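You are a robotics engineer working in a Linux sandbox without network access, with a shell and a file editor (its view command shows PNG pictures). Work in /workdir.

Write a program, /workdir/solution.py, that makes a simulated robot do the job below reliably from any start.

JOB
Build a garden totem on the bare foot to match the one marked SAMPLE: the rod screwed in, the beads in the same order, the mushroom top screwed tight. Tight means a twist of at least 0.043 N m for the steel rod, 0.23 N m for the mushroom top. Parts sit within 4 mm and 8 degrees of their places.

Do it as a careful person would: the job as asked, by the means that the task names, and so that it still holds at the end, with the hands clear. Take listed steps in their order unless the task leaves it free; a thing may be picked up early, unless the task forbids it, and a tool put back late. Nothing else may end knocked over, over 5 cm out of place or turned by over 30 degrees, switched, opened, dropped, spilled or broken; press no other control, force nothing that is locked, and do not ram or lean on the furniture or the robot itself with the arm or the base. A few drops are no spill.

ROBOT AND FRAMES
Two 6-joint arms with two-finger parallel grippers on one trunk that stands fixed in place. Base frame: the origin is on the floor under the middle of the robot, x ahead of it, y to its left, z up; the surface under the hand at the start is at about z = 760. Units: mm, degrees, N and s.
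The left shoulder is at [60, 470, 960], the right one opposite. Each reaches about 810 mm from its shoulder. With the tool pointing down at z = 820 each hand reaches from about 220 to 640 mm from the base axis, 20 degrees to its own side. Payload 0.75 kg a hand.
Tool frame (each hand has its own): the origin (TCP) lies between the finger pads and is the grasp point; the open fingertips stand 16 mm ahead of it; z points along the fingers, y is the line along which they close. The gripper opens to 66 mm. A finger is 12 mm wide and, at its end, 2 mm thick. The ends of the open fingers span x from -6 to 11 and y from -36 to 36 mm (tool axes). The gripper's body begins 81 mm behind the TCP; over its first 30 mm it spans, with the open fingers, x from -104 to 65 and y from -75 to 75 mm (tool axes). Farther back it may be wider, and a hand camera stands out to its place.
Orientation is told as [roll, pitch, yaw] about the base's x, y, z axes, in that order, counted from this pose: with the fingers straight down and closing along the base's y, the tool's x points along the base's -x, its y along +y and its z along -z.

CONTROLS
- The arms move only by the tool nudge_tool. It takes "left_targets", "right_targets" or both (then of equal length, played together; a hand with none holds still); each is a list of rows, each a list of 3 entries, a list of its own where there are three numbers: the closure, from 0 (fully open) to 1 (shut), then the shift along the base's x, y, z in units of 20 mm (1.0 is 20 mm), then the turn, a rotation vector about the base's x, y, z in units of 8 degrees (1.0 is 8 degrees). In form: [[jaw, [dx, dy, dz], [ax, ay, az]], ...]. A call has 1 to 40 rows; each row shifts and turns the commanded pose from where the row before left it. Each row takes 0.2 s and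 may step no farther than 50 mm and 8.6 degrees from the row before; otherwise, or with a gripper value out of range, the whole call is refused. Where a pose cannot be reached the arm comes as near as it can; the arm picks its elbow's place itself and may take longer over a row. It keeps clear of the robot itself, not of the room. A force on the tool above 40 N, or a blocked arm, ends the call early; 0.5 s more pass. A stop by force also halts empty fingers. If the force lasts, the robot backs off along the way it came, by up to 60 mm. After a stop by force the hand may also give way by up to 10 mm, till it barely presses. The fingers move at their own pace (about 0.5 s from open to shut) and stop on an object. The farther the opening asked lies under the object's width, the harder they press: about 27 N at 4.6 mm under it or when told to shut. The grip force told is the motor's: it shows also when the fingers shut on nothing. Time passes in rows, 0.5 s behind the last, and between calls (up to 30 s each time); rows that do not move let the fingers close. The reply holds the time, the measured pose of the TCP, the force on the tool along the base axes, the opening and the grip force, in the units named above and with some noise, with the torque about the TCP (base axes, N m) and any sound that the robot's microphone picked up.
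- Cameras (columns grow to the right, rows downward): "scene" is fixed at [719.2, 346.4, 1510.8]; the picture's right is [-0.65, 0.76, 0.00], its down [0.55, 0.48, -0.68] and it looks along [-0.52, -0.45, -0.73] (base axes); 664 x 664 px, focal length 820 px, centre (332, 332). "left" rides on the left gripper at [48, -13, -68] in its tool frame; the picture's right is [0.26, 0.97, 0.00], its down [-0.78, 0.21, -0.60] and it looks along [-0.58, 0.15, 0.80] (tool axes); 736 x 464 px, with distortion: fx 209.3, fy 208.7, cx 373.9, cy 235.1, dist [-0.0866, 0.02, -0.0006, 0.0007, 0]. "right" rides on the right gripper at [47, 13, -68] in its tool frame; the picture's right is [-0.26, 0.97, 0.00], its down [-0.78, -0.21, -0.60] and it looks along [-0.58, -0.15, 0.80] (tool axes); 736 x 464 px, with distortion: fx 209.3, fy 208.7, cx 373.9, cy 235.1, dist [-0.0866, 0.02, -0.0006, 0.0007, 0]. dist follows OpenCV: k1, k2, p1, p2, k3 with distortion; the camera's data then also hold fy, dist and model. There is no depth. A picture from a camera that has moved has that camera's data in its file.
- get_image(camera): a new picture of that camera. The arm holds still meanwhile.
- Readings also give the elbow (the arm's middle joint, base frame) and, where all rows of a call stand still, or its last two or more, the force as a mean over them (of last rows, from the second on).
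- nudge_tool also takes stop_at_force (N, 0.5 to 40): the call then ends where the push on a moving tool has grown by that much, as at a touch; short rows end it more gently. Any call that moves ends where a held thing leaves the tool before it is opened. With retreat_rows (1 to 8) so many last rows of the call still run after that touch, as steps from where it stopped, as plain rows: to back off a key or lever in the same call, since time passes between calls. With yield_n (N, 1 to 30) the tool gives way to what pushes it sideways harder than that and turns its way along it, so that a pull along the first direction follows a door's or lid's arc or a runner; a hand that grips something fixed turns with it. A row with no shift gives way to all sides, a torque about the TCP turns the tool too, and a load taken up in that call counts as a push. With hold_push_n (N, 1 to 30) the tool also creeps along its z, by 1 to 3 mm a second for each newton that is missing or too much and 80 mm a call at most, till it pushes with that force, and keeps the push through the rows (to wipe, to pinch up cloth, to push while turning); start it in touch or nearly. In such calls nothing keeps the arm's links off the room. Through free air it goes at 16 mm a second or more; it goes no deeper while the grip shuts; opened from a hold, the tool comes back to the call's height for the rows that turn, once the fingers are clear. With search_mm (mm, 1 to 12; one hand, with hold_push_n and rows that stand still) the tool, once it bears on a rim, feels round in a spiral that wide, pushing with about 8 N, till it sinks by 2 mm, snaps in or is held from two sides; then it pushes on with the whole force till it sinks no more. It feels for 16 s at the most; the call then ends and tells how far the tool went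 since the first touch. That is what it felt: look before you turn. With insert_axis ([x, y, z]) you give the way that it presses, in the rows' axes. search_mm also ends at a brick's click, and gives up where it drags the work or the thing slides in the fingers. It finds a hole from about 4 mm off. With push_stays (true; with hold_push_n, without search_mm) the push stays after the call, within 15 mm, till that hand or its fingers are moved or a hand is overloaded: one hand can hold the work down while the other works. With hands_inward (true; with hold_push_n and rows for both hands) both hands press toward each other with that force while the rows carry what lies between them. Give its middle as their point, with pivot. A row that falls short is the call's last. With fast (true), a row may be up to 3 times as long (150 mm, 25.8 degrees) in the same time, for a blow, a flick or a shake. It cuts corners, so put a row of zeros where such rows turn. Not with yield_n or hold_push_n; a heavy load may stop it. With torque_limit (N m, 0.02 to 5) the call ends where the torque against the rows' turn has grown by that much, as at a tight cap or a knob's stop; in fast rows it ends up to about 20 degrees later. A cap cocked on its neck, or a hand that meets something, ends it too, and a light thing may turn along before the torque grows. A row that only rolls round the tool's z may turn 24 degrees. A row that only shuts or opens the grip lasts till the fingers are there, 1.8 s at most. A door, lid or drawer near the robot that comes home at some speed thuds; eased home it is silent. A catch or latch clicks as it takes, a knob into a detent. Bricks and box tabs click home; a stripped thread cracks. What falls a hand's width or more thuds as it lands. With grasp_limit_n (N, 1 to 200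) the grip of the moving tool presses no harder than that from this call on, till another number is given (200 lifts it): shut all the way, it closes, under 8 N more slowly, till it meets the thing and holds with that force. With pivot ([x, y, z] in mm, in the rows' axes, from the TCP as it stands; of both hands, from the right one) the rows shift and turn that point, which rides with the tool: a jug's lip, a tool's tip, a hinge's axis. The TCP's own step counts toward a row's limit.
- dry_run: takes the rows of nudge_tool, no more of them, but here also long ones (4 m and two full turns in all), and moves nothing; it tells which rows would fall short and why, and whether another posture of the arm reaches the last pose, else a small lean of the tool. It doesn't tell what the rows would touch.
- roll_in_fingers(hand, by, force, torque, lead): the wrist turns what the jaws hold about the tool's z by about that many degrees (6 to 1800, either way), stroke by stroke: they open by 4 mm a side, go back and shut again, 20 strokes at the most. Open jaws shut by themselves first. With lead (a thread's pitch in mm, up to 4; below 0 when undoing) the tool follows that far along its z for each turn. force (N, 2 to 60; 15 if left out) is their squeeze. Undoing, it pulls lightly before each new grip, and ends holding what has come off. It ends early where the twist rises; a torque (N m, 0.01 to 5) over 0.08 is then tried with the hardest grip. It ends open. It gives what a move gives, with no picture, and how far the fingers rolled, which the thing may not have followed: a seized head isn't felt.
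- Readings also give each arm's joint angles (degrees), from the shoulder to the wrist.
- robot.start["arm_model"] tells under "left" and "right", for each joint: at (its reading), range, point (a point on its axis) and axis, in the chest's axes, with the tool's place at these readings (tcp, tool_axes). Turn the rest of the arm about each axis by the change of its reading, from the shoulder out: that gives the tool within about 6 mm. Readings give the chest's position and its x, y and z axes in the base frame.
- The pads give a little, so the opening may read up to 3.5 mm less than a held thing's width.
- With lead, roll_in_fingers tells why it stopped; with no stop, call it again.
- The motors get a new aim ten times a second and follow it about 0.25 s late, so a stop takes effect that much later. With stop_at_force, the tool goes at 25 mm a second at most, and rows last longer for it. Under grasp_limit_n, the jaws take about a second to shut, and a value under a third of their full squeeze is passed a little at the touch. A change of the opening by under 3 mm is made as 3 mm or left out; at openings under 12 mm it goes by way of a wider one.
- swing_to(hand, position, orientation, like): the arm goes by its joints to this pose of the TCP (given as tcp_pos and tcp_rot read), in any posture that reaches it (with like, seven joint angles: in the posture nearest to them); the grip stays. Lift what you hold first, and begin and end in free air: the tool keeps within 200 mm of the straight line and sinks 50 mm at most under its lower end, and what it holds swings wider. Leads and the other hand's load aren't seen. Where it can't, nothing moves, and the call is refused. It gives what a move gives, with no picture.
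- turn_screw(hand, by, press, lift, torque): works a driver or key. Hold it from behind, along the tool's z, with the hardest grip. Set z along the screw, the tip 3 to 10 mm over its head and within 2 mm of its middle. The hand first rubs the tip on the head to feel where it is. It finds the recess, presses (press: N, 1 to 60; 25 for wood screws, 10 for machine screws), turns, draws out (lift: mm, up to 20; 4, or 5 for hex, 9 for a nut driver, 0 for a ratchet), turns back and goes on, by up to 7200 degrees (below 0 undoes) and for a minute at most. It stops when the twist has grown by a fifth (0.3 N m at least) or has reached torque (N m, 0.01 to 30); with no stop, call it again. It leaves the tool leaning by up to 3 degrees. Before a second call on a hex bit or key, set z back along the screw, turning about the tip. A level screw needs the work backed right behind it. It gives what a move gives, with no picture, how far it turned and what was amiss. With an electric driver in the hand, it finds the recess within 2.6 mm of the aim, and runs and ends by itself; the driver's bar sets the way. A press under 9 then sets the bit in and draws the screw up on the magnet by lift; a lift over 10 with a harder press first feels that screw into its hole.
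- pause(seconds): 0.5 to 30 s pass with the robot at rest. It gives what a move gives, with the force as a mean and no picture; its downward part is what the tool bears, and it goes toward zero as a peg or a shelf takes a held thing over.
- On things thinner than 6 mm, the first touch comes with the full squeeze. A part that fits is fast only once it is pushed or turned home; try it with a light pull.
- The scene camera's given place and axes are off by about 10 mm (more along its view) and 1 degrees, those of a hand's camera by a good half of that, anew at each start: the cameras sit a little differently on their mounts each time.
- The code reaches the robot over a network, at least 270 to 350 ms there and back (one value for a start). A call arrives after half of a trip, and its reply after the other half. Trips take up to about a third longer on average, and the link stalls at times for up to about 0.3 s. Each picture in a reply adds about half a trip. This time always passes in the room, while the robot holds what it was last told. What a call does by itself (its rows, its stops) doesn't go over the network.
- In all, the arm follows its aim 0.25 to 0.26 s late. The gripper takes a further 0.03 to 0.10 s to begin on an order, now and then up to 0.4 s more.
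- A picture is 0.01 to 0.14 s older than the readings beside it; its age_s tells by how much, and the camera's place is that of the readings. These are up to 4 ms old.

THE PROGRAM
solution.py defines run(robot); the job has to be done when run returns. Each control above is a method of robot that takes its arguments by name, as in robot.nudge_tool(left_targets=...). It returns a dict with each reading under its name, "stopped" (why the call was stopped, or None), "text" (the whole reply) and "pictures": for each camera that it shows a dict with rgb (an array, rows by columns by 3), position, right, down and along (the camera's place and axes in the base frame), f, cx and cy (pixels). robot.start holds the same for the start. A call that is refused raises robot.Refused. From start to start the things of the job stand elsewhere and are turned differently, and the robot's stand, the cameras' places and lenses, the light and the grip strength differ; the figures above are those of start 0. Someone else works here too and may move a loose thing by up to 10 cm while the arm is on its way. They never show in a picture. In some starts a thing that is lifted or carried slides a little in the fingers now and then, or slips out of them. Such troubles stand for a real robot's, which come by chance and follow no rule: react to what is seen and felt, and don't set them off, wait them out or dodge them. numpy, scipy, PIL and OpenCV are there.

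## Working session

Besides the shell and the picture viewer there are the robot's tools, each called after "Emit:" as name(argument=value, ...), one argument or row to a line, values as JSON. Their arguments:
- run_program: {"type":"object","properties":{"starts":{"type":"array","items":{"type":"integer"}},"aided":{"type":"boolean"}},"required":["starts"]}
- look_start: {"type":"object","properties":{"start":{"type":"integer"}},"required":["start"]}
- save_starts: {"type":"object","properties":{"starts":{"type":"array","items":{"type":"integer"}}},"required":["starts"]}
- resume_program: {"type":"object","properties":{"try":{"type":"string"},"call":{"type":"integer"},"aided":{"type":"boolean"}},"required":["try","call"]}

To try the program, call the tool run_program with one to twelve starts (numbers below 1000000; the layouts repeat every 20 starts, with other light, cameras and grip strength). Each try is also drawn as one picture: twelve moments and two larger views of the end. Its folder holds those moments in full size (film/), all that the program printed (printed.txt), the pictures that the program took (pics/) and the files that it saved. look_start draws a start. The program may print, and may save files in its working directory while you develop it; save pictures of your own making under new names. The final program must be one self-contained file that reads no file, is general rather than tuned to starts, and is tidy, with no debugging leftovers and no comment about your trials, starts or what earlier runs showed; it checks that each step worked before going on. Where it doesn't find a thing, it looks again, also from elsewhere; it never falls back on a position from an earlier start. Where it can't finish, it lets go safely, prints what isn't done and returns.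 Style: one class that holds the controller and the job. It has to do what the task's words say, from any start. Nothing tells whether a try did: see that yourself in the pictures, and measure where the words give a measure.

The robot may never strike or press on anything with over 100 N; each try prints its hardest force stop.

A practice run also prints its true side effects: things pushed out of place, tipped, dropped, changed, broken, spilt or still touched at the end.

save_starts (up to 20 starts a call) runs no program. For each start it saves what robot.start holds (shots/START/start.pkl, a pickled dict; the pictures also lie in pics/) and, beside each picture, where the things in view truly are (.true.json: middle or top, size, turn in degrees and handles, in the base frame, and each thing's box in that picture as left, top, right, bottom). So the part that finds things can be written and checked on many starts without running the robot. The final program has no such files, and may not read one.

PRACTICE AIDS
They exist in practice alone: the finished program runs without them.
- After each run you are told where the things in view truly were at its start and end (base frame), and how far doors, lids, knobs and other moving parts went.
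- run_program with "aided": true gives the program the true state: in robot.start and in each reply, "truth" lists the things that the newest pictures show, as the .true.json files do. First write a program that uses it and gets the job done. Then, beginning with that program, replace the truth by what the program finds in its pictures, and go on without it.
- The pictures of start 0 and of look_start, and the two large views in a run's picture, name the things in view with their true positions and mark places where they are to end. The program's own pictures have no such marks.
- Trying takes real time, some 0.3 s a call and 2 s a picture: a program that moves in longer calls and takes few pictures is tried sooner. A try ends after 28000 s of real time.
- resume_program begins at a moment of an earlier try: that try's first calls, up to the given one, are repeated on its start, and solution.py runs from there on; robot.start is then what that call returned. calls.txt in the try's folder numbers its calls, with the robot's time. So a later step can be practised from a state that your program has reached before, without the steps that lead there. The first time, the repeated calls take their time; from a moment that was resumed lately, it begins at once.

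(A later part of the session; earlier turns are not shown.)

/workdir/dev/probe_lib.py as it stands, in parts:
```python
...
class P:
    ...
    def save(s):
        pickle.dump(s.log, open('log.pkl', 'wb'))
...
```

Emit:
run_program(
  starts=[2],
  aided=true,
)

```text
start 2: the program ran to its end; ended at 125 s after 92 calls; force stops 0; side effects: none; picture: runs/003_start2/film.png
truly, at the start (base frame, mm): blue bead middle [262.0, 85.0, 785.0], turned 23.0 degrees; yellow bead middle [254.0, 208.0, 778.0], turned 34.0 degrees; green bead middle [256.0, -92.0, 788.0], turned -90.0 degrees; pink bead middle [348.0, 326.0, 778.0], turned 165.0 degrees; purple bead middle [413.0, 9.0, 783.0], turned -170.0 degrees; steel rod middle [365.0, 15.0, 842.0], turned -90.0 degrees; mushroom top middle [453.0, 183.0, 790.0], turned 75.0 degrees; sample totem middle [407.0, -85.0, 866.0], turned -90.0 degrees; bare totem foot middle [375.0, 100.0, 785.0], turned -90.0 degrees; totem board middle [345.0, 100.0, 780.0], turned -90.0 degrees
truly, at the end (base frame, mm): blue bead middle [262.0, 85.0, 785.0], turned 23.0 degrees; yellow bead middle [254.0, 208.0, 778.0], turned 34.0 degrees; green bead middle [256.0, -92.0, 788.0], turned -90.0 degrees; pink bead middle [348.0, 326.0, 778.0], turned 165.0 degrees; purple bead middle [413.0, 9.0, 783.0], turned -170.0 degrees; steel rod middle [365.0, 15.0, 842.0], turned -90.0 degrees; mushroom top middle [453.0, 183.0, 790.0], turned 75.0 degrees; bare totem foot middle [375.0, 100.0, 785.0], turned -90.0 degrees; totem board middle [345.0, 100.0, 780.0], turned -90.0 degrees; sample totem middle [407.0, -85.0, 866.0], turned -90.0 degrees; phone middle [609.0, 333.0, 765.0], turned -126.0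 degrees; painted plate middle [649.0, 33.0, 771.0], turned -90.0 degrees; palette middle [749.0, 192.0, 766.0], turned -52.0 degrees; plastic cup middle [824.0, 369.0, 820.0], turned -90.0 degrees
, 0.0, 80.9, -1.0, 80.2, -12.4]  []
79 go t 105.8 p [415.7 201.2 900.2] err [-1.3  4.2 -1.3] [ 6.5  6.9 -0.1] F [-4.6, 4.2, -1.2] T [-0.11, -0.23, -0.01] w 0.0 20.9 q [37.5, 28.4, 0.0, 80.8, -1.0, 80.3, -12.4]  []
80 go t 107.3 p [415.2 201.1 901.4] err [-1.8  4.1 -1.6] [ 6.6  6.9 -0.1] F [-6.3, 5.7, -1.3] T [-0.09, -0.21, -0.04] w 0.0 21.7 q [37.6, 28.4, 0.0, 80.6, -1.0, 80.7, -12.4]  []
81 go t 108.8 p [414.8 201.4 901.7] err [-2.2  4.4 -2.8] [ 6.7  7.1 -0.1] F [-5.7, 5.3, -2.0] T [-0.11, -0.2, -0.01] w 0.0 21.2 q [37.6, 28.4, 0.0, 80.5, -1.0, 80.9, -12.4]  []
82 go t 110.2 p [414.9 201.1 902.9] err [-2.1  4.1 -3.1] [ 6.8  7.2 -0.1] F [-5.4, 4.7, -2.8] T [-0.11, -0.23, -0.05] w 0.0 21.3 q [37.6, 28.4, 0.0, 80.3, -1.0, 81.2, -12.4]  []
83 go t 111.7 p [414.8 201.  903.2] err [-2.2  4.  -4.3] [ 6.8  7.2 -0.1] F [-2.7, 2.3, -2.7] T [-0.1, -0.25, -0.01] w 0.0 21.8 q [37.6, 28.4, 0.0, 80.2, -1.0, 81.3, -12.4]  []
84 go t 113.1 p [415.1 200.6 905. ] err [-1.9  3.6 -4. ] [ 6.8  7.2 -0.1] F [-2.1, 1.6, -1.9] T [-0.05, -0.14, -0.02] w 0.0 21.0 q [37.6, 28.4, 0.0, 79.8, -1.0, 81.7, -12.3]  []
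85 go t 114.6 p [415.2 200.5 905.1] err [-1.8  3.5 -2.4] [ 6.8  7.2 -0.1] F [-1.2, 1.6, 0.2] T [0.16, 0.05, -0.01] w 0.0 21.0 q [37.6, 28.4, 0.0, 79.8, -1.0, 81.7, -12.3]  []
86 go t 116.2 p [415.3 200.3 905.2] err [-1.7  3.3 -0.8] [ 6.8  7.2 -0.1] F [-0.4, -0.1, -0.1] T [0.2, 0.17, 0.0] w 0.0 21.3 q [37.6, 28.4, 0.0, 79.8, -1.0, 81.7, -12.3]  []
87 go t 117.7 p [415.9 199.8 905.1] err [-1.1  2.8  0.6] [ 6.5  7.  -0.1] F [0.3, -0.2, 1.1] T [0.14, 0.16, -0.02] w 0.0 21.0 q [37.6, 28.4, 0.0, 79.8, -1.0, 81.4, -12.3]  []
88 go t 119.1 p [416.6 199.3 904.8] err [-0.4  2.3  1.8] [ 6.4  6.8 -0.1] F [2.4, -2.0, 2.1] T [0.17, 0.18, -0.08] w 0.0 21.9 q [37.6, 28.4, 0.0, 79.8, -1.0, 81.1, -12.3]  []
89 go t 120.6 p [416.8 198.8 904.3] err [-0.2  1.8  2.8] [ 6.3  6.7 -0.1] F [4.3, -2.6, 2.8] T [0.2, 0.19, -0.02] w 0.0 21.0 q [37.6, 28.4, 0.0, 79.9, -0.9, 80.9, -12.3]  []
90 go t 122.1 p [416.9 198.7 903.2] err [-0.1  1.7  3.2] [ 6.2  6.6 -0.1] F [3.1, -2.1, 2.5] T [0.18, 0.17, -0.04] w 0.0 21.5 q [37.7, 28.4, 0.0, 80.1, -0.9, 80.6, -12.3]  []
91 go t 123.5 p [416.9 198.7 902.6] err [-0.1  1.7  4.1] [ 6.2  6.6 -0.2] F [1.4, -1.3, 3.3] T [0.15, 0.19, -0.03] w 0.0 20.9 q [37.7, 28.4, 0.0, 80.2, -0.9, 80.4, -12.3]  []
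92 go t 125.0 p [416.9 198.4 901.8] err [-0.1  1.4  4.8] [ 6.2  6.5 -0.2] F [1.9, -0.9, 2.5] T [0.17, 0.16, -0.03] w 0.0 20.9 q [37.7, 28.5, 0.0, 80.3, -0.9, 80.2, -12.3]  []
```

```bash
cd /workdir; ls runs/003_start2 runs/003_start2/pics | head -30; cut -c1-260 runs/003_start2/printed.txt | head -150
```

```text
runs/003_start2:
calls.txt
film
film.png
log.pkl
pics
printed.txt
solution.py

runs/003_start2/pics:
000_left.json
000_left.png
000_right.json
000_right.png
000_scene.json
000_scene.png
002_left.json
002_left.png
007_left.json
007_left.png
008_scene.json
008_scene.png
010_left.json
010_left.png
011_scene.json
011_scene.png
013_left.json
013_left.png
014_scene.json
014_scene.png
dict_keys(['stopped', 'text', 't', 'left_tcp_pos', 'left_tcp_rot', 'left_wrist_force', 'left_wrist_torque', 'left_grip_width', 'left_grasp_force', 'left_joint angles', 'left_elbow', 'right_tcp_pos', 'right_tcp_rot', 'right_wrist_force', 'right_wrist_torque', '
[{'name': 'blue bead', 'centre': [262.0, 85.0, 785.0], 'size': [50.0, 50.0, 30.0], 'yaw': 23.0, 'tilt': 0, 'foot_top_z': [770.0, 800.0]}, {'name': 'yellow bead', 'centre': [254.0, 208.0, 778.0], 'size': [54.0, 54.0, 15.0], 'yaw': 34.0, 'tilt': 0, 'foot_top_z':
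1 go t 1.9 p [318.8 199.5 999.8] err [-1.2 -0.5 -0.2] [ 0.   0.3 -0.1] F [4.9, -4.5, 2.6] T [0.17, 0.2, 0.01] w 65.9 0.0 q [46.2, 4.6, 0.0, 95.9, 0.1, 80.6, 46.0]  []
t: 1.9
left_tcp_pos: [318.8, 199.5, 999.8]
left_tcp_rot: [0.7, 0.8, -0.2]
left_wrist_force: [4.9, -4.5, 2.6]
left_mean force: [5.08, -5.58, 1.97]
left_wrist_torque: [0.17, 0.2, 0.01]
left_grip_width: 65.9
left_grasp_force: 0.0
left_joint angles: [46.2, 4.6, 0.0, 95.9, 0.1, 80.6, 46.0]
left_elbow: [118.1, 410.1, 1254.2]
right_tcp_pos: [285.3, -43.9, 1065.6]
right_tcp_rot: [-0.8, 0.4, 0.3]
right_wrist_force: [-3.0, -5.6, -2.8]
right_mean force: [-2.93, -5.29, -3.38]
right_wrist_torque: [0.12, -0.1, -0.02]
right_grip_width: 65.9
right_grasp_force: 0.0
right_joint angles: [62.1, 27.8, 0.0, 49.1, 0.0, 104.0, 61.8]
right_elbow: [150.1, -299.9, 1196.9]
left joints allow a turn about the tool's z of: [220.0, -130.0]
chest position: [-0.1, -0.1, 960.1]
chest axes: [[1.0, 0.0, 0.0], [0.0, 1.0, 0.0], [0.0, 0.0, 1.0]]
dict_keys(['stopped', 'text', 't', 'left_tcp_pos', 'left_tcp_rot', 'left_wrist_force', 'left_mean force', 'left_wrist_torque', 'left_grip_width', 'left_grasp_force', 'left_joint angles', 'left_elbow', 'right_tcp_pos', 'right_tcp_rot', 'right_wrist_force', 'rig
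2 pic left
taken
dict_keys(['stopped', 'text', 'taken', 'truth', 'pictures'])
[{'name': 'blue bead', 'centre': [262.0, 85.0, 785.0], 'size': [50.0, 50.0, 30.0], 'yaw': 23.0, 'tilt': 0, 'foot_top_z': [770.0, 800.0]}, {'name': 'yellow bead', 'centre': [254.0, 208.0, 778.0], 'size': [54.0, 54.0, 15.0], 'yaw': 34.0, 'tilt': 0, 'foot_top_z':
3 go t 3.9 p [318.7 199.7 999.7] err [-1.3 -0.3 -0.3] [ 0.   0.3 -0.1] F [5.1, -4.5, 2.8] T [0.13, 0.17, 0.04] w 65.9 0.1 q [46.2, 4.6, 0.0, 96.0, 0.1, 80.6, 46.0]  []
4 go t 5.4 p [318.6 199.8 999.6] err [-1.4 -0.2 -0.4] [ 0.   0.3 -0.1] F [4.7, -4.9, 1.8] T [0.11, 0.18, 0.01] w 65.9 0.0 q [46.2, 4.5, 0.0, 96.0, 0.1, 80.6, 46.0]  []
5 go t 7.6 p [372.8 102.4 998.1] err [-2.2  2.4 -1.9] [ 0.2  0.2 -0. ] F [-4.2, 4.3, -1.0] T [0.14, 0.21, -0.02] w 65.9 0.0 q [49.6, 25.7, 0.0, 65.6, 0.1, 89.0, 49.5]  []
6 pic left
7 pic scene
8 go t 10.9 p [373.6 120.1 903.5] err [-1.4  0.1  3.5] [-0.5 -0.4  0.1] F [1.7, -1.7, 2.8] T [0.15, 0.17, 0.05] w 65.9 0.0 q [48.1, 26.0, 0.0, 83.5, 0.1, 69.9, 48.1]  []
9 pic left
10 pic scene
11 go t 14.7 p [371.4 122.1 899.6] err [-3.6  2.1 -0.4] [-0.3  0.7  0. ] F [-2.6, 1.1, 0.9] T [0.01, -0.1, -0.02] w 65.9 0.0 q [47.9, 26.3, 0.0, 83.8, 0.7, 70.1, 2.5]  []
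12 pic left
13 pic scene
14 go t 18.0 p [373.8 123.1 893.1] err [-1.2  3.1 -6.9] [ 0.5  1.2 -0.4] F [5.9, -6.9, -1.6] T [0.2, 0.15, -0.02] w 65.9 0.0 q [48.3, 12.9, 0.0, 111.8, -2.2, 26.5, 4.6]  []
15 pic left
16 pic scene
17 go t 20.6 p [374.  122.  854.5] err [-1.   2.   4.5] [-0.6  0.4 -0.4] F [1.4, -0.8, 3.6] T [0.13, 0.19, 0.09] w 65.9 0.1 q [48.3, 17.3, 0.0, 114.8, -2.7, 17.8, 5.4]  []
18 pic left
19 pic scene
20 go t 24.4 p [370.1 122.9 849.7] err [-4.9  2.9 -0.3] [ 0.1  1.4 -0.6] F [-5.0, 3.7, 1.8] T [0.06, -0.22, 0.05] w 65.9 0.1 q [38.1, 22.5, 0.0, 107.1, 40.0, 39.3, -81.3]  []
21 pic left
22 pic scene
23 go t 29.4 p [372.4 125.7 849.6] err [-2.6  5.7 -0.4] [ 0.   0.1 -0.5] F [-3.4, 7.0, 1.6] T [-0.2, 0.0, -0.1] w 65.9 0.1 q [58.2, 23.0, 0.0, 106.4, -40.0, 40.9, 86.3]  []
24 pic left
25 pic scene
26 go t 33.4 p [370.5  74.5 916.1] err [ -4.5   4.5 -13.9] [ 1.2  1.7 -0.3] F [-1.2, 0.2, -4.5] T [-0.16, -0.21, -0.03] w 65.9 0.0 q [52.0, 16.6, 0.0, 100.8, -0.5, 34.6, 2.1]  []
27 pic left
28 pic scene
29 go t 36.3 p [375.9  73.6 921. ] err [ 0.9  3.6 -9. ] [ 7.7  7.  -0.7] F [5.3, -8.4, -2.7] T [0.24, 0.09, 0.01] w 65.9 0.0 q [51.6, 12.3, 0.0, 116.9, -16.0, 1.2, 17.0]  []
30 pic left
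31 pic scene
32 go t 40.7 p [415.6 201.4 900.3] err [-4.4  1.4  0.3] [6.1 7.1 0. ] F [-8.4, 7.0, -1.5] T [-0.21, -0.17, -0.02] w 65.9 0.0 q [37.3, 28.3, 0.0, 80.9, -0.6, 80.2, -12.6]  []
33 pic left
34 pic scene
35 go t 45.6 p [418.2 202.2 891.7] err [-1.8  2.2 -8.3] [ 7.4 -4.1  0.4] F [9.0, -7.8, -2.2] T [0.13, 0.2, 0.08] w 65.9 0.1 q [40.4, 24.2, 0.0, 89.4, -9.0, 68.4, -95.7]  []
36 pic left
37 pic scene
38 go t 50.5 p [416.7 202.1 900.8] err [-3.3  2.1  0.8] [ 6.7  7.1 -0.6] F [-7.9, 6.1, -0.6] T [-0.13, -0.27, -0.06] w 65.9 0.1 q [37.4, 28.6, 0.0, 80.3, -1.1, 80.9, -13.0]  []
39 pic left
40 pic scene
41 go t 53.4 p [418.  201.3 900.5] err [-2.   1.3  0.5] [ 6.5  6.8 -0.5] F [2.0, -1.3, 2.4] T [0.21, 0.14, -0.03] w 50.0 0.1 q [37.4, 28.7, 0.0, 80.2, -1.1, 80.5, -12.9]  []
42 pic left
43 go t 55.8 p [417.6 201.7 900.5] err [-2.4  1.7  0.5] [ 6.6  6.9 -0.3] F [-3.6, 3.4, -0.7] T [-0.13, -0.23, -0.05] w 33.1 0.0 q [37.4, 28.7, 0.0, 80.2, -1.1, 80.6, -12.8]  []
44 pic left
45 go t 58.2 p [417.7 201.5 899.9] err [-2.3  1.5 -0.1] [ 6.6  6.9 -0.2] F [2.6, -2.3, 0.4] T [0.17, 0.17, 0.01] w 16.9 0.1 q [37.4, 28.8, 0.0, 80.2, -1.1, 80.6, -12.6]  []
46 pic left
47 go t 60.5 p [417.8 201.5 900.3] err [-2.2  1.5  0.3] [ 6.6  6.9 -0.2] F [2.0, -1.5, 2.0] T [0.17, 0.17, -0.01] w 6.1 0.0 q [37.3, 28.8, 0.0, 80.1, -1.0, 80.7, -12.6]  []
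48 pic left
49 go t 62.7 p [418.2 201.  900.5] err [-1.8  1.   0.5] [ 6.5  6.9 -0.1] F [2.3, -2.6, 1.5] T [0.19, 0.2, 0.01] w 0.0 21.2 q [37.3, 28.8, 0.0, 80.0, -1.0, 80.6, -12.6]  []
50 pic left
51 go t 64.7 p [418.1 201.1 900.3] err [-3.4  1.1  0.3] [ 6.5  6.9 -0.2] F [-1.4, 1.1, -0.5] T [0.06, 0.01, 0.0] w 0.0 21.3 q [37.3, 28.8, 0.0, 80.1, -1.0, 80.6, -12.7]  []
52 go t 66.1 p [419.  202.  900.4] err [-4.   2.   0.4] [ 6.5  6.9 -0.2] F [-7.8, 6.0, -1.2] T [-0.09, -0.16, 0.0] w 0.0 21.2 q [37.2, 28.8, 0.0, 80.1, -1.0, 80.6, -12.8]  []
53 go t 67.6 p [419.8 201.8 900.2] err [-4.7  1.8  0.2] [ 6.4  6.8 -0.2] F [-8.2, 5.3, -1.5] T [-0.1, -0.13, 0.02] w 0.0 20.7 q [37.2, 28.9, 0.0, 79.9, -1.0, 80.6, -12.9]  []
54 go t 69.1 p [421.6 201.2 901. ] err [-4.4  1.2  1. ] [ 6.4  6.8 -0.2] F [-9.5, 5.7, -0.1] T [-0.15, -0.22, 0.02] w 0.0 20.9 q [37.1, 29.2, 0.0, 79.2, -1.0, 80.9, -13.0]  []
55 go t 70.6 p [423.3 201.8 900.3] err [-4.2  1.8  0.3] [ 6.4  6.9 -0.2] F [-9.0, 6.0, -1.7] T [-0.15, -0.17, 0.06] w 0.0 20.9 q [36.9, 29.5, 0.0, 78.9, -1.0, 81.0, -13.1]  []
56 go t 72.1 p [424.  201.4 899.7] err [-5.   1.4 -0.3] [ 6.4  6.9 -0.2] F [-9.1, 6.1, -0.9] T [-0.14, -0.19, -0.02] w 0.0 20.9 q [36.9, 29.7, 0.0, 78.7, -1.0, 81.0, -13.1]  []
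57 go t 73.6 p [424.2 201.3 899.7] err [-3.3  1.3 -0.3] [ 6.4  6.9 -0.2] F [-2.8, 1.1, 0.2] T [-0.04, -0.06, 0.01] w 0.0 20.7 q [36.9, 29.7, 0.0, 78.6, -1.0, 81.1, -13.1]  []
58 go t 75.0 p [424.2 201.4 899.6] err [-1.8  1.4 -0.4] [ 6.4  6.9 -0.2] F [0.0, -1.4, 0.7] T [0.02, 0.04, -0.03] w 0.0 20.8 q [36.9, 29.7, 0.0, 78.6, -1.0, 81.1, -13.1]  []
59 go t 76.5 p [423.9 201.6 899.2] err [-0.6  1.6 -0.8] [ 6.4  6.9 -0.2] F [4.9, -4.0, 1.7] T [0.17, 0.15, -0.02] w 0.0 21.5 q [36.9, 29.7, 0.0, 78.7, -1.0, 81.1, -13.1]  []
60 go t 78.0 p [422.3 202.3 897. ] err [-0.7  2.3 -3. ] [ 6.6  7.2 -0.2] F [6.3, -4.7, 0.9] T [0.17, 0.19, -0.03] w 0.0 21.3 q [36.9, 29.7, 0.0, 79.2, -1.0, 80.8, -13.1]  []
61 go t 79.5 p [421.  202.1 896.3] err [-0.5  2.1 -3.7] [ 6.8  7.3 -0.2] F [8.6, -5.5, 0.6] T [0.2, 0.13, -0.05] w 0.0 21.5 q [37.1, 29.7, 0.0, 79.4, -1.0, 80.8, -12.9]  []
62 go t 80.9 p [418.9 203.2 893.3] err [-1.1  3.2 -6.7] [ 6.9  7.6 -0.2] F [8.9, -7.1, -1.1] T [0.18, 0.15, -0.05] w 0.0 21.3 q [37.1, 29.7, 0.0, 80.1, -1.0, 80.5, -12.9]  []
63 go t 82.4 p [417.4 203.4 891.9] err [-1.1  3.4 -8.1] [ 7.   7.7 -0.2] F [7.4, -4.2, -2.1] T [0.08, 0.04, -0.03] w 0.0 21.5 q [37.2, 29.6, 0.0, 80.5, -1.0, 80.3, -12.8]  []
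64 go t 83.8 p [415.6 203.2 891.7] err [-1.4  3.2 -8.3] [ 7.1  7.7 -0.2] F [9.8, -8.3, -1.4] T [0.2, 0.14, -0.06] w 0.0 21.5 q [37.3, 29.5, 0.0, 80.8, -1.0, 80.3, -12.7]  []
65 go t 85.3 p [415.3 203.3 891.8] err [-1.7  1.8 -8.2] [ 7.1  7.7 -0.2] F [10.0, -6.6, -1.3] T [0.16, 0.18, -0.01] w 0.0 22.0 q [37.3, 29.4, 0.0, 80.9, -1.0, 80.2, -12.7]  []
66 go t 86.7 p [414.7 203.9 892.2] err [-2.3  0.9 -7.8] [ 7.1  7.7 -0.2] F [9.7, -8.0, -1.4] T [0.22, 0.17, 0.03] w 0.0 21.0 q [37.3, 29.2, 0.0, 81.1, -1.0, 80.1, -12.7]  []
67 go t 88.2 p [414.4 205.  892.5] err [-2.6  0.5 -7.5] [ 7.   7.7 -0.2] F [9.6, -8.7, -0.3] T [0.19, 0.15, 0.03] w 0.0 20.8 q [37.2, 29.0, 0.0, 81.5, -1.0, 80.0, -12.8]  []
68 go t 89.7 p [413.8 207.  891.7] err [-3.2  1.  -8.3] [ 7.1  7.7 -0.2] F [10.8, -8.2, -1.6] T [0.17, 0.21, -0.01] w 0.0 21.2 q [37.1, 28.8, 0.0, 81.9, -1.0, 79.8, -12.9]  []
69 go t 91.1 p [414.2 207.6 892. ] err [-2.8  0.1 -8. ] [ 7.1  7.7 -0.3] F [9.3, -8.1, -0.9] T [0.07, 0.15, 0.03] w 0.0 21.5 q [37.0, 28.7, 0.0, 82.0, -1.0, 79.8, -13.0]  []
70 go t 92.6 p [414.  209.4 892.3] err [-3.   0.4 -7.7] [ 7.   7.8 -0.2] F [9.1, -7.9, -1.3] T [0.14, 0.2, 0.03] w 0.0 21.3 q [36.8, 28.4, 0.0, 82.4, -1.0, 79.7, -13.2]  []
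71 go t 94.1 p [413.9 209.4 892.5] err [-3.1  1.9 -7.5] [ 7.   7.8 -0.2] F [5.4, -4.5, -1.6] T [0.09, 0.17, 0.03] w 0.0 21.6 q [36.8, 28.4, 0.0, 82.4, -1.0, 79.7, -13.2]  []
72 go t 95.5 p [414.  209.4 892.7] err [-3.   3.4 -7.3] [ 6.9  7.7 -0.2] F [-0.1, 1.2, -3.1] T [-0.09, -0.06, 0.0] w 0.0 20.5 q [36.8, 28.4, 0.0, 82.4, -1.0, 79.7, -13.2]  []
73 go t 97.0 p [414.2 208.9 893.5] err [-2.8  4.4 -6.5] [ 6.9  7.6 -0.2] F [-1.5, 1.0, -2.2] T [-0.06, -0.09, -0.03] w 0.0 21.2 q [36.9, 28.4, 0.0, 82.3, -1.0, 79.7, -13.1]  []
74 go t 98.5 p [413.9 207.6 894.1] err [-3.1  4.6 -5.9] [ 6.9  7.5 -0.2] F [-4.2, 3.3, -3.1] T [-0.12, -0.22, -0.03] w 0.0 21.3 q [37.0, 28.3, 0.0, 82.2, -1.0, 79.7, -13.0]  []
75 go t 99.9 p [414.3 206.3 895.1] err [-2.7  4.8 -4.9] [ 6.8  7.3 -0.2] F [-5.2, 4.3, -2.8] T [-0.12, -0.18, -0.02] w 0.0 21.3 q [37.1, 28.3, 0.0, 82.0, -1.0, 79.7, -12.9]  []
76 go t 101.4 p [414.8 205.  896.7] err [-2.2  5.  -3.3] [ 6.7  7.1 -0.2] F [-5.6, 5.1, -1.4] T [-0.14, -0.22, -0.02] w 0.0 21.1 q [37.2, 28.3, 0.0, 81.6, -1.0, 79.8, -12.8]  []
77 go t 102.9 p [415.4 203.1 898.7] err [-1.6  4.6 -1.3] [ 6.5  7.  -0.2] F [-7.1, 5.4, -1.6] T [-0.15, -0.22, -0.01] w 0.0 21.7 q [37.4, 28.3, 0.0, 81.2, -1.0, 80.0, -12.6]  []
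78 go t 104.4 p [415.8 201.3 900. ] err [-1.2  4.3  0. ] [ 6.4  6.8 -0.2] F [-7.6, 6.3, -1.5] T [-0.07, -0.26, -0.08] w 0.0 21.2 q [37.5, 28.4, 0.0, 80.9, -1.0, 80.2, -12.4]  []
79 go t 105.8 p [415.7 201.2 900.2] err [-1.3  4.2 -1.3] [ 6.5  6.9 -0.1] F [-4.6, 4.2, -1.2] T [-0.11, -0.23, -0.01] w 0.0 20.9 q [37.5, 28.4, 0.0, 80.8, -1.0, 80.3, -12.4]  []
80 go t 107.3 p [415.2 201.1 901.4] err [-1.8  4.1 -1.6] [ 6.6  6.9 -0.1] F [-6.3, 5.7, -1.3] T [-0.09, -0.21, -0.04] w 0.0 21.7 q [37.6, 28.4, 0.0, 80.6, -1.0, 80.7, -12.4]  []
81 go t 108.8 p [414.8 201.4 901.7] err [-2.2  4.4 -2.8] [ 6.7  7.1 -0.1] F [-5.7, 5.3, -2.0] T [-0.11, -0.2, -0.01] w 0.0 21.2 q [37.6, 28.4, 0.0, 80.5, -1.0, 80.9, -12.4]  []
82 go t 110.2 p [414.9 201.1 902.9] err [-2.1  4.1 -3.1] [ 6.8  7.2 -0.1] F [-5.4, 4.7, -2.8] T [-0.11, -0.23, -0.05] w 0.0 21.3 q [37.6, 28.4, 0.0, 80.3, -1.0, 81.2, -12.4]  []
83 go t 111.7 p [414.8 201.  903.2] err [-2.2  4.  -4.3] [ 6.8  7.2 -0.1] F [-2.7, 2.3, -2.7] T [-0.1, -0.25, -0.01] w 0.0 21.8 q [37.6, 28.4, 0.0, 80.2, -1.0, 81.3, -12.4]  []
84 go t 113.1 p [415.1 200.6 905. ] err [-1.9  3.6 -4. ] [ 6.8  7.2 -0.1] F [-2.1, 1.6, -1.9] T [-0.05, -0.14, -0.02] w 0.0 21.0 q [37.6, 28.4, 0.0, 79.8, -1.0, 81.7, -12.3]  []
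85 go t 114.6 p [415.2 200.5 905.1] err [-1.8  3.5 -2.4] [ 6.8  7.2 -0.1] F [-1.2, 1.6, 0.2] T [0.16, 0.05, -0.01] w 0.0 21.0 q [37.6, 28.4, 0.0, 79.8, -1.0, 81.7, -12.3]  []
86 go t 116.2 p [415.3 200.3 905.2] err [-1.7  3.3 -0.8] [ 6.8  7.2 -0.1] F [-0.4, -0.1, -0.1] T [0.2, 0.17, 0.0] w 0.0 21.3 q [37.6, 28.4, 0.0, 79.8, -1.0, 81.7, -12.3]  []
87 go t 117.7 p [415.9 199.8 905.1] err [-1.1  2.8  0.6] [ 6.5  7.  -0.1] F [0.3, -0.2, 1.1] T [0.14, 0.16, -0.02] w 0.0 21.0 q [37.6, 28.4, 0.0, 79.8, -1.0, 81.4, -12.3]  []
88 go t 119.1 p [416.6 199.3 904.8] err [-0.4  2.3  1.8] [ 6.4  6.8 -0.1] F [2.4, -2.0, 2.1] T [0.17, 0.18, -0.08] w 0.0 21.9 q [37.6, 28.4, 0.0, 79.8, -1.0, 81.1, -12.3]  []
89 go t 120.6 p [416.8 198.8 904.3] err [-0.2  1.8  2.8] [ 6.3  6.7 -0.1] F [4.3, -2.6, 2.8] T [0.2, 0.19, -0.02] w 0.0 21.0 q [37.6, 28.4, 0.0, 79.9, -0.9, 80.9, -12.3]  []
90 go t 122.1 p [416.9 198.7 903.2] err [-0.1  1.7  3.2] [ 6.2  6.6 -0.1] F [3.1, -2.1, 2.5] T [0.18, 0.17, -0.04] w 0.0 21.5 q [37.7, 28.4, 0.0, 80.1, -0.9, 80.6, -12.3]  []
91 go t 123.5 p [416.9 198.7 902.6] err [-0.1  1.7  4.1] [ 6.2  6.6 -0.2] F [1.4, -1.3, 3.3] T [0.15, 0.19, -0.03] w 0.0 20.9 q [37.7, 28.4, 0.0, 80.2, -0.9, 80.4, -12.3]  []
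92 go t 125.0 p [416.9 198.4 901.8] err [-0.1  1.4  4.8] [ 6.2  6.5 -0.2] F [1.9, -0.9, 2.5] T [0.17, 0.16, -0.03] w 0.0 20.9 q [37.7, 28.5, 0.0, 80.3, -0.9, 80.2, -12.3]  []
```

View /workdir/runs/003_start2/film.png

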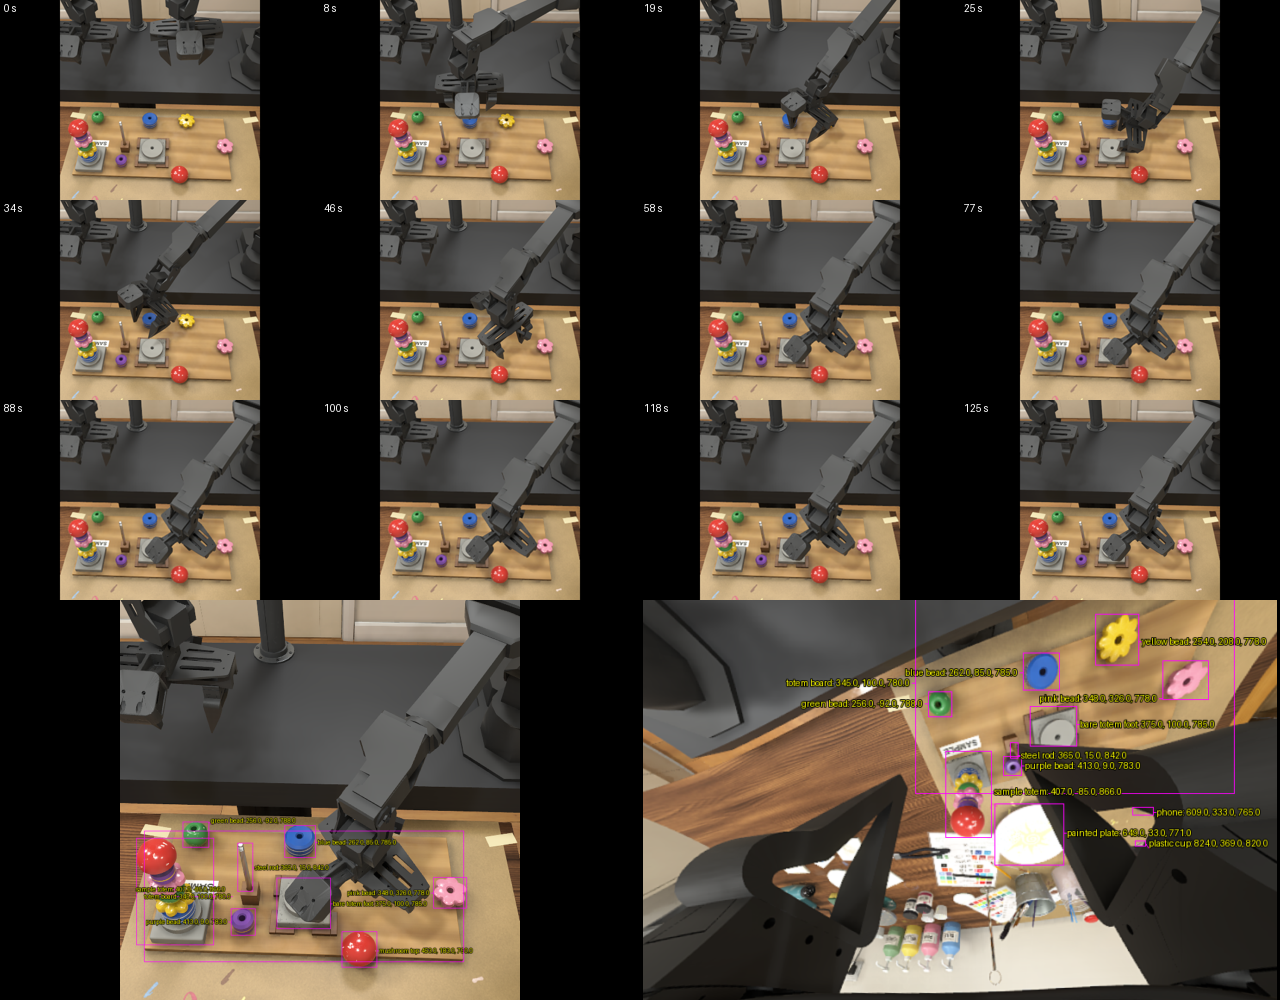

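```bash
cd /workdir; python3 -c "
import pickle
L=pickle.load(open('runs/003_start2/log.pkl','rb'))
for i in (29,32,35):
    r=L[i][2]; print(i,[l for l in r['text'].split('\n') if not l.startswith(('left_','right_','chest','t:'))], [k for k in r if not k.startswith(('left_','right_'))])
print(L[6][2]['truth'][0], L[6][2]['taken'])
import numpy as np
from PIL import Image
im=Image.new('RGB',(1472,1392))
for i,s in enumerate([9,15,18,27,30,50]):
    im.paste(Image.fromarray(L[s][2]['pictures']['left']['rgb']),((i%2)*736,(i//2)*464))
im.save('/workdir/pics/h.png')
"; head -12 runs/003_start2/calls.txt | cut -c1-200
```

```text
29 ["left hand out of reach, approached as far as the arm can: row 4 (row 4: the arm can't take that pose from this posture; short by 0.0 mm and 3.0 degrees)", "left joints allow a turn about the tool's z of: [310.0, -210.0]"] ['stopped', 'text', 't', 'left hand out of reach, approached as far as the arm can', "left joints allow a turn about the tool's z of", 'chest position', 'chest axes', 'truth', 'pictures']
32 ["left joints allow a turn about the tool's z of: [160.0, -180.0]"] ['stopped', 'text', 't', "left joints allow a turn about the tool's z of", 'chest position', 'chest axes', 'truth', 'pictures']
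35 ["left joints allow a turn about the tool's z of: [80.0, -270.0]"] ['stopped', 'text', 't', "left joints allow a turn about the tool's z of", 'chest position', 'chest axes', 'truth', 'pictures']
{'name': 'blue bead', 'centre': [262.0, 85.0, 785.0], 'size': [50.0, 50.0, 30.0], 'yaw': 23.0, 'tilt': 0, 'foot_top_z': [770.0, 800.0]} 
1 1.9 s nudge_tool
2 2.2 s get_image
3 3.9 s nudge_tool
4 5.4 s nudge_tool
5 7.6 s nudge_tool
6 8.0 s get_image
7 8.5 s get_image
8 10.9 s nudge_tool
9 11.3 s get_image
10 11.8 s get_image
11 14.7 s nudge_tool
12 15.0 s get_image
```

View /workdir/pics/h.png

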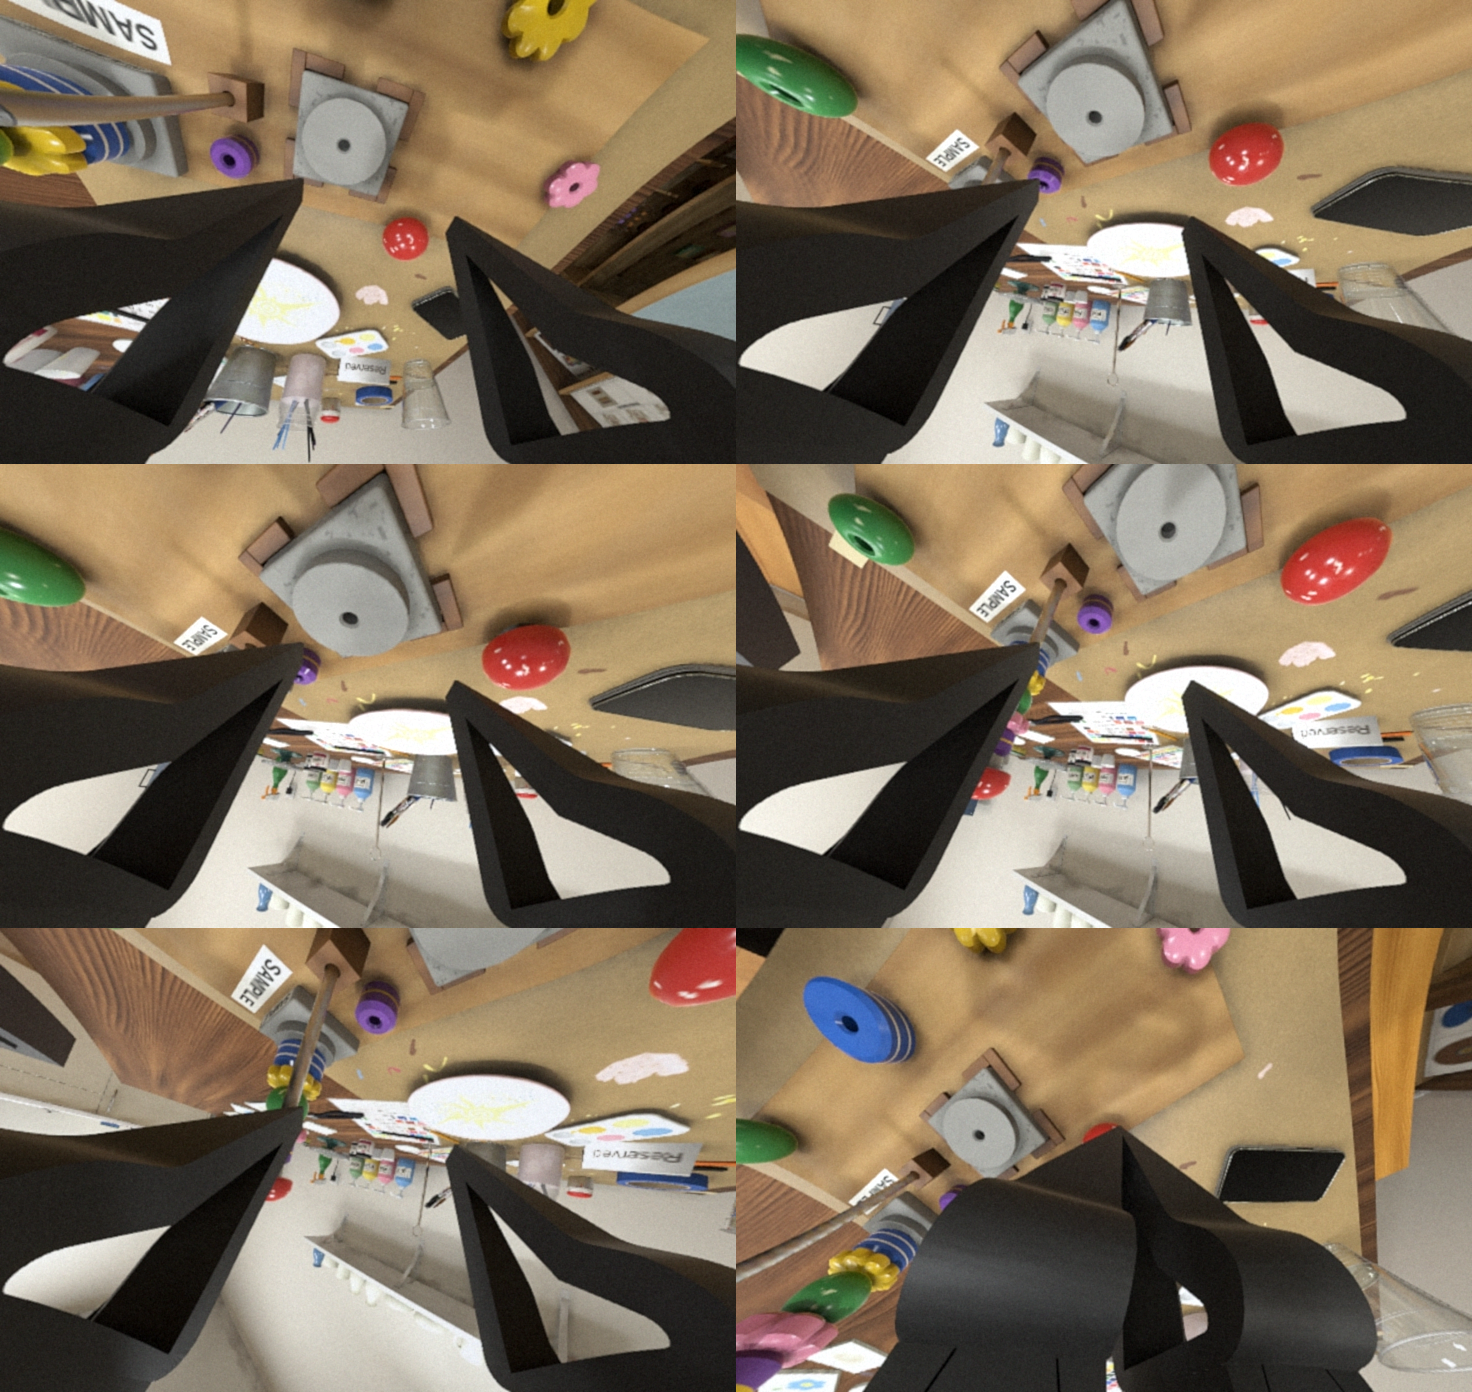

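```bash
cd /workdir; python3 -c "
from PIL import Image
im=Image.new('RGB',(1500,1400))
a=Image.open('shots/16/pics/000_scene.png')
im.paste(a.crop((200,460,420,630)).resize((880,680),Image.BICUBIC),(0,0))
im.paste(a.crop((40,310,195,560)).resize((620,1000),Image.BICUBIC),(880,0))
a=Image.open('runs/003_start2/pics/019_left.png')
im.paste(a.crop((225,0,480,200)).resize((880,690),Image.BICUBIC),(0,690))
a=Image.open('shots/18/pics/000_scene.png')
im.paste(a.crop((530,390,600,460)).resize((400,400),Image.BICUBIC),(880,1000))
a=Image.open('shots/15/pics/000_scene.png')
im.paste(a.crop((190,385,225,448)).resize((220,400),Image.BICUBIC),(1280,1000))
im.save('pics/h.png')
"
```

```text
(no output)
```

View /workdir/pics/h.png

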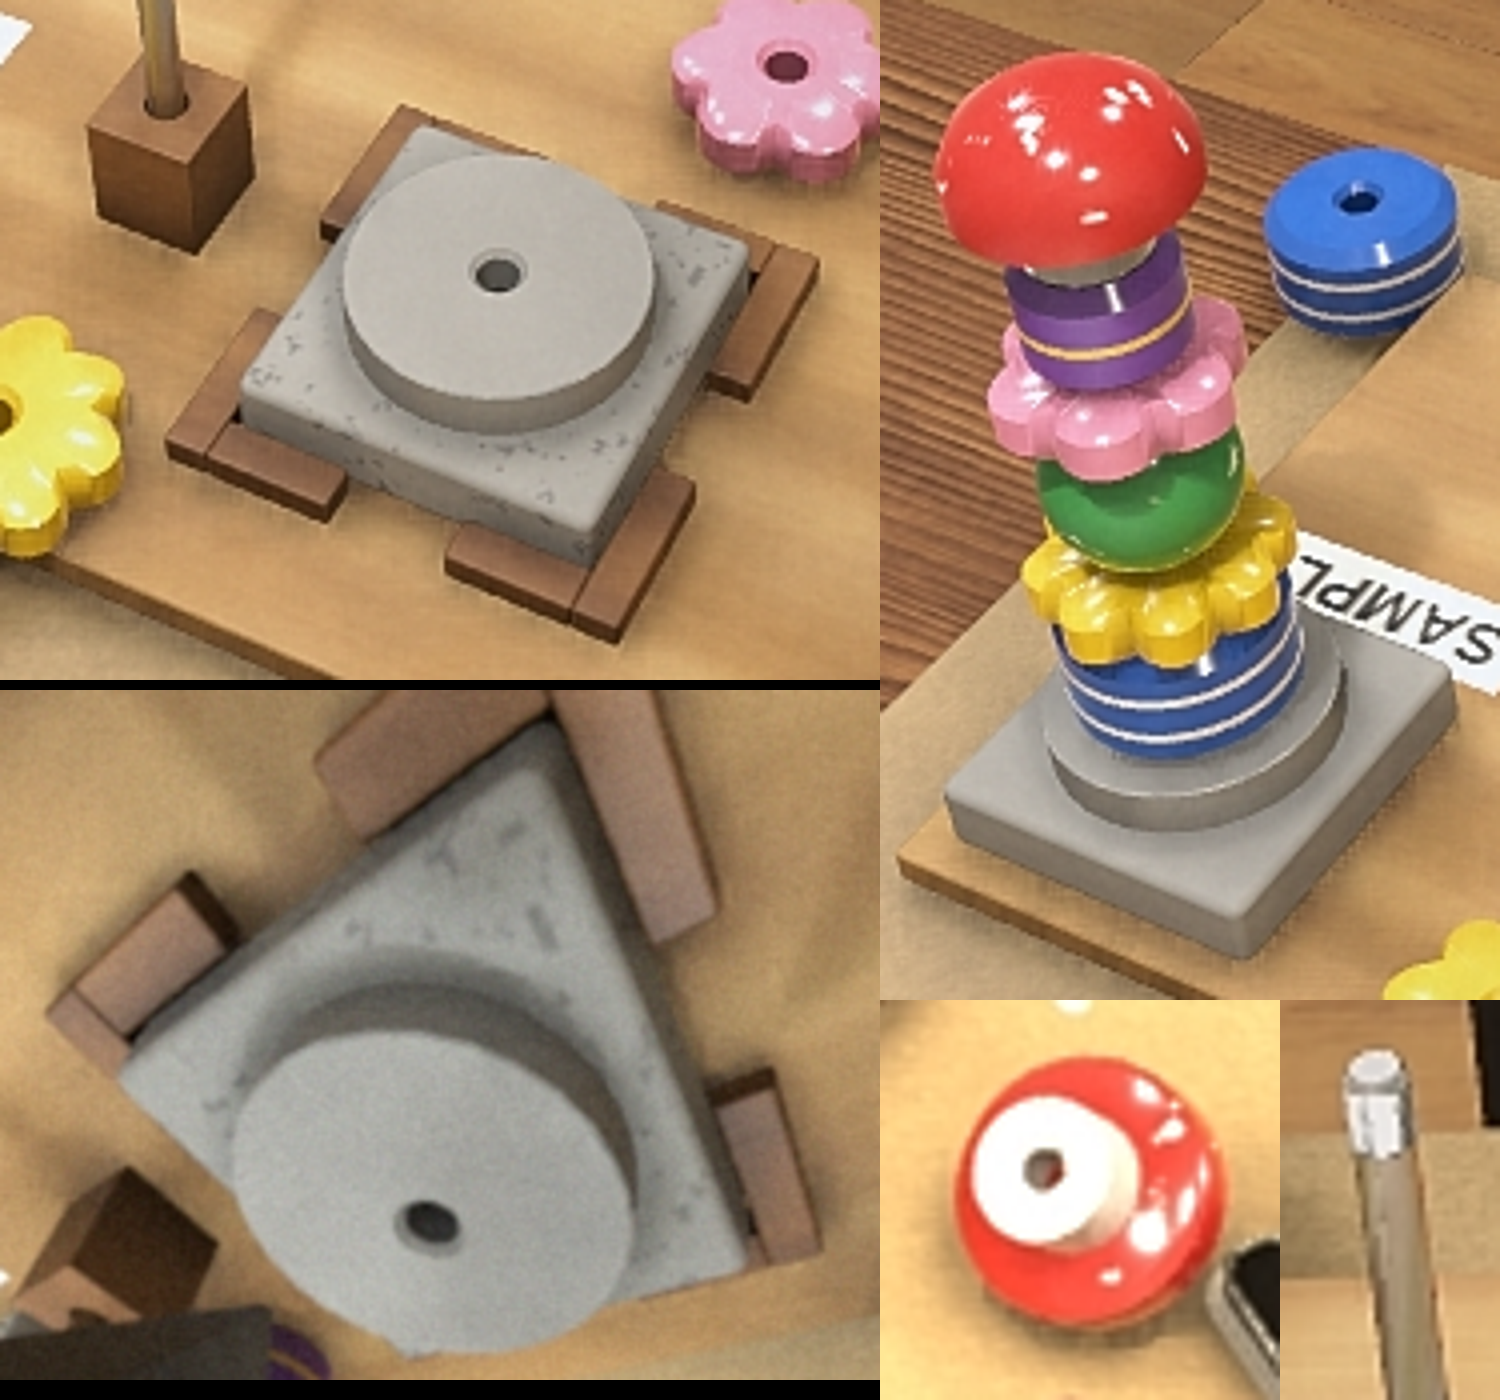

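```bash
cd /workdir; python3 -c "
import pickle
L=pickle.load(open('runs/003_start2/log.pkl','rb'))
import numpy as np
from PIL import Image
im=Image.new('RGB',(1500,1050))
for i,s in enumerate([39,42,44,46]):
    a=L[s][2]['pictures']['left']['rgb']
    a=(255*(a/255.)**0.55).astype('uint8')
    im.paste(Image.fromarray(a).crop((250,150,500,325)).resize((750,525),Image.BICUBIC),((i%2)*750,(i//2)*525))
im.save('/workdir/pics/h.png')
"
```

```text
(no output)
```

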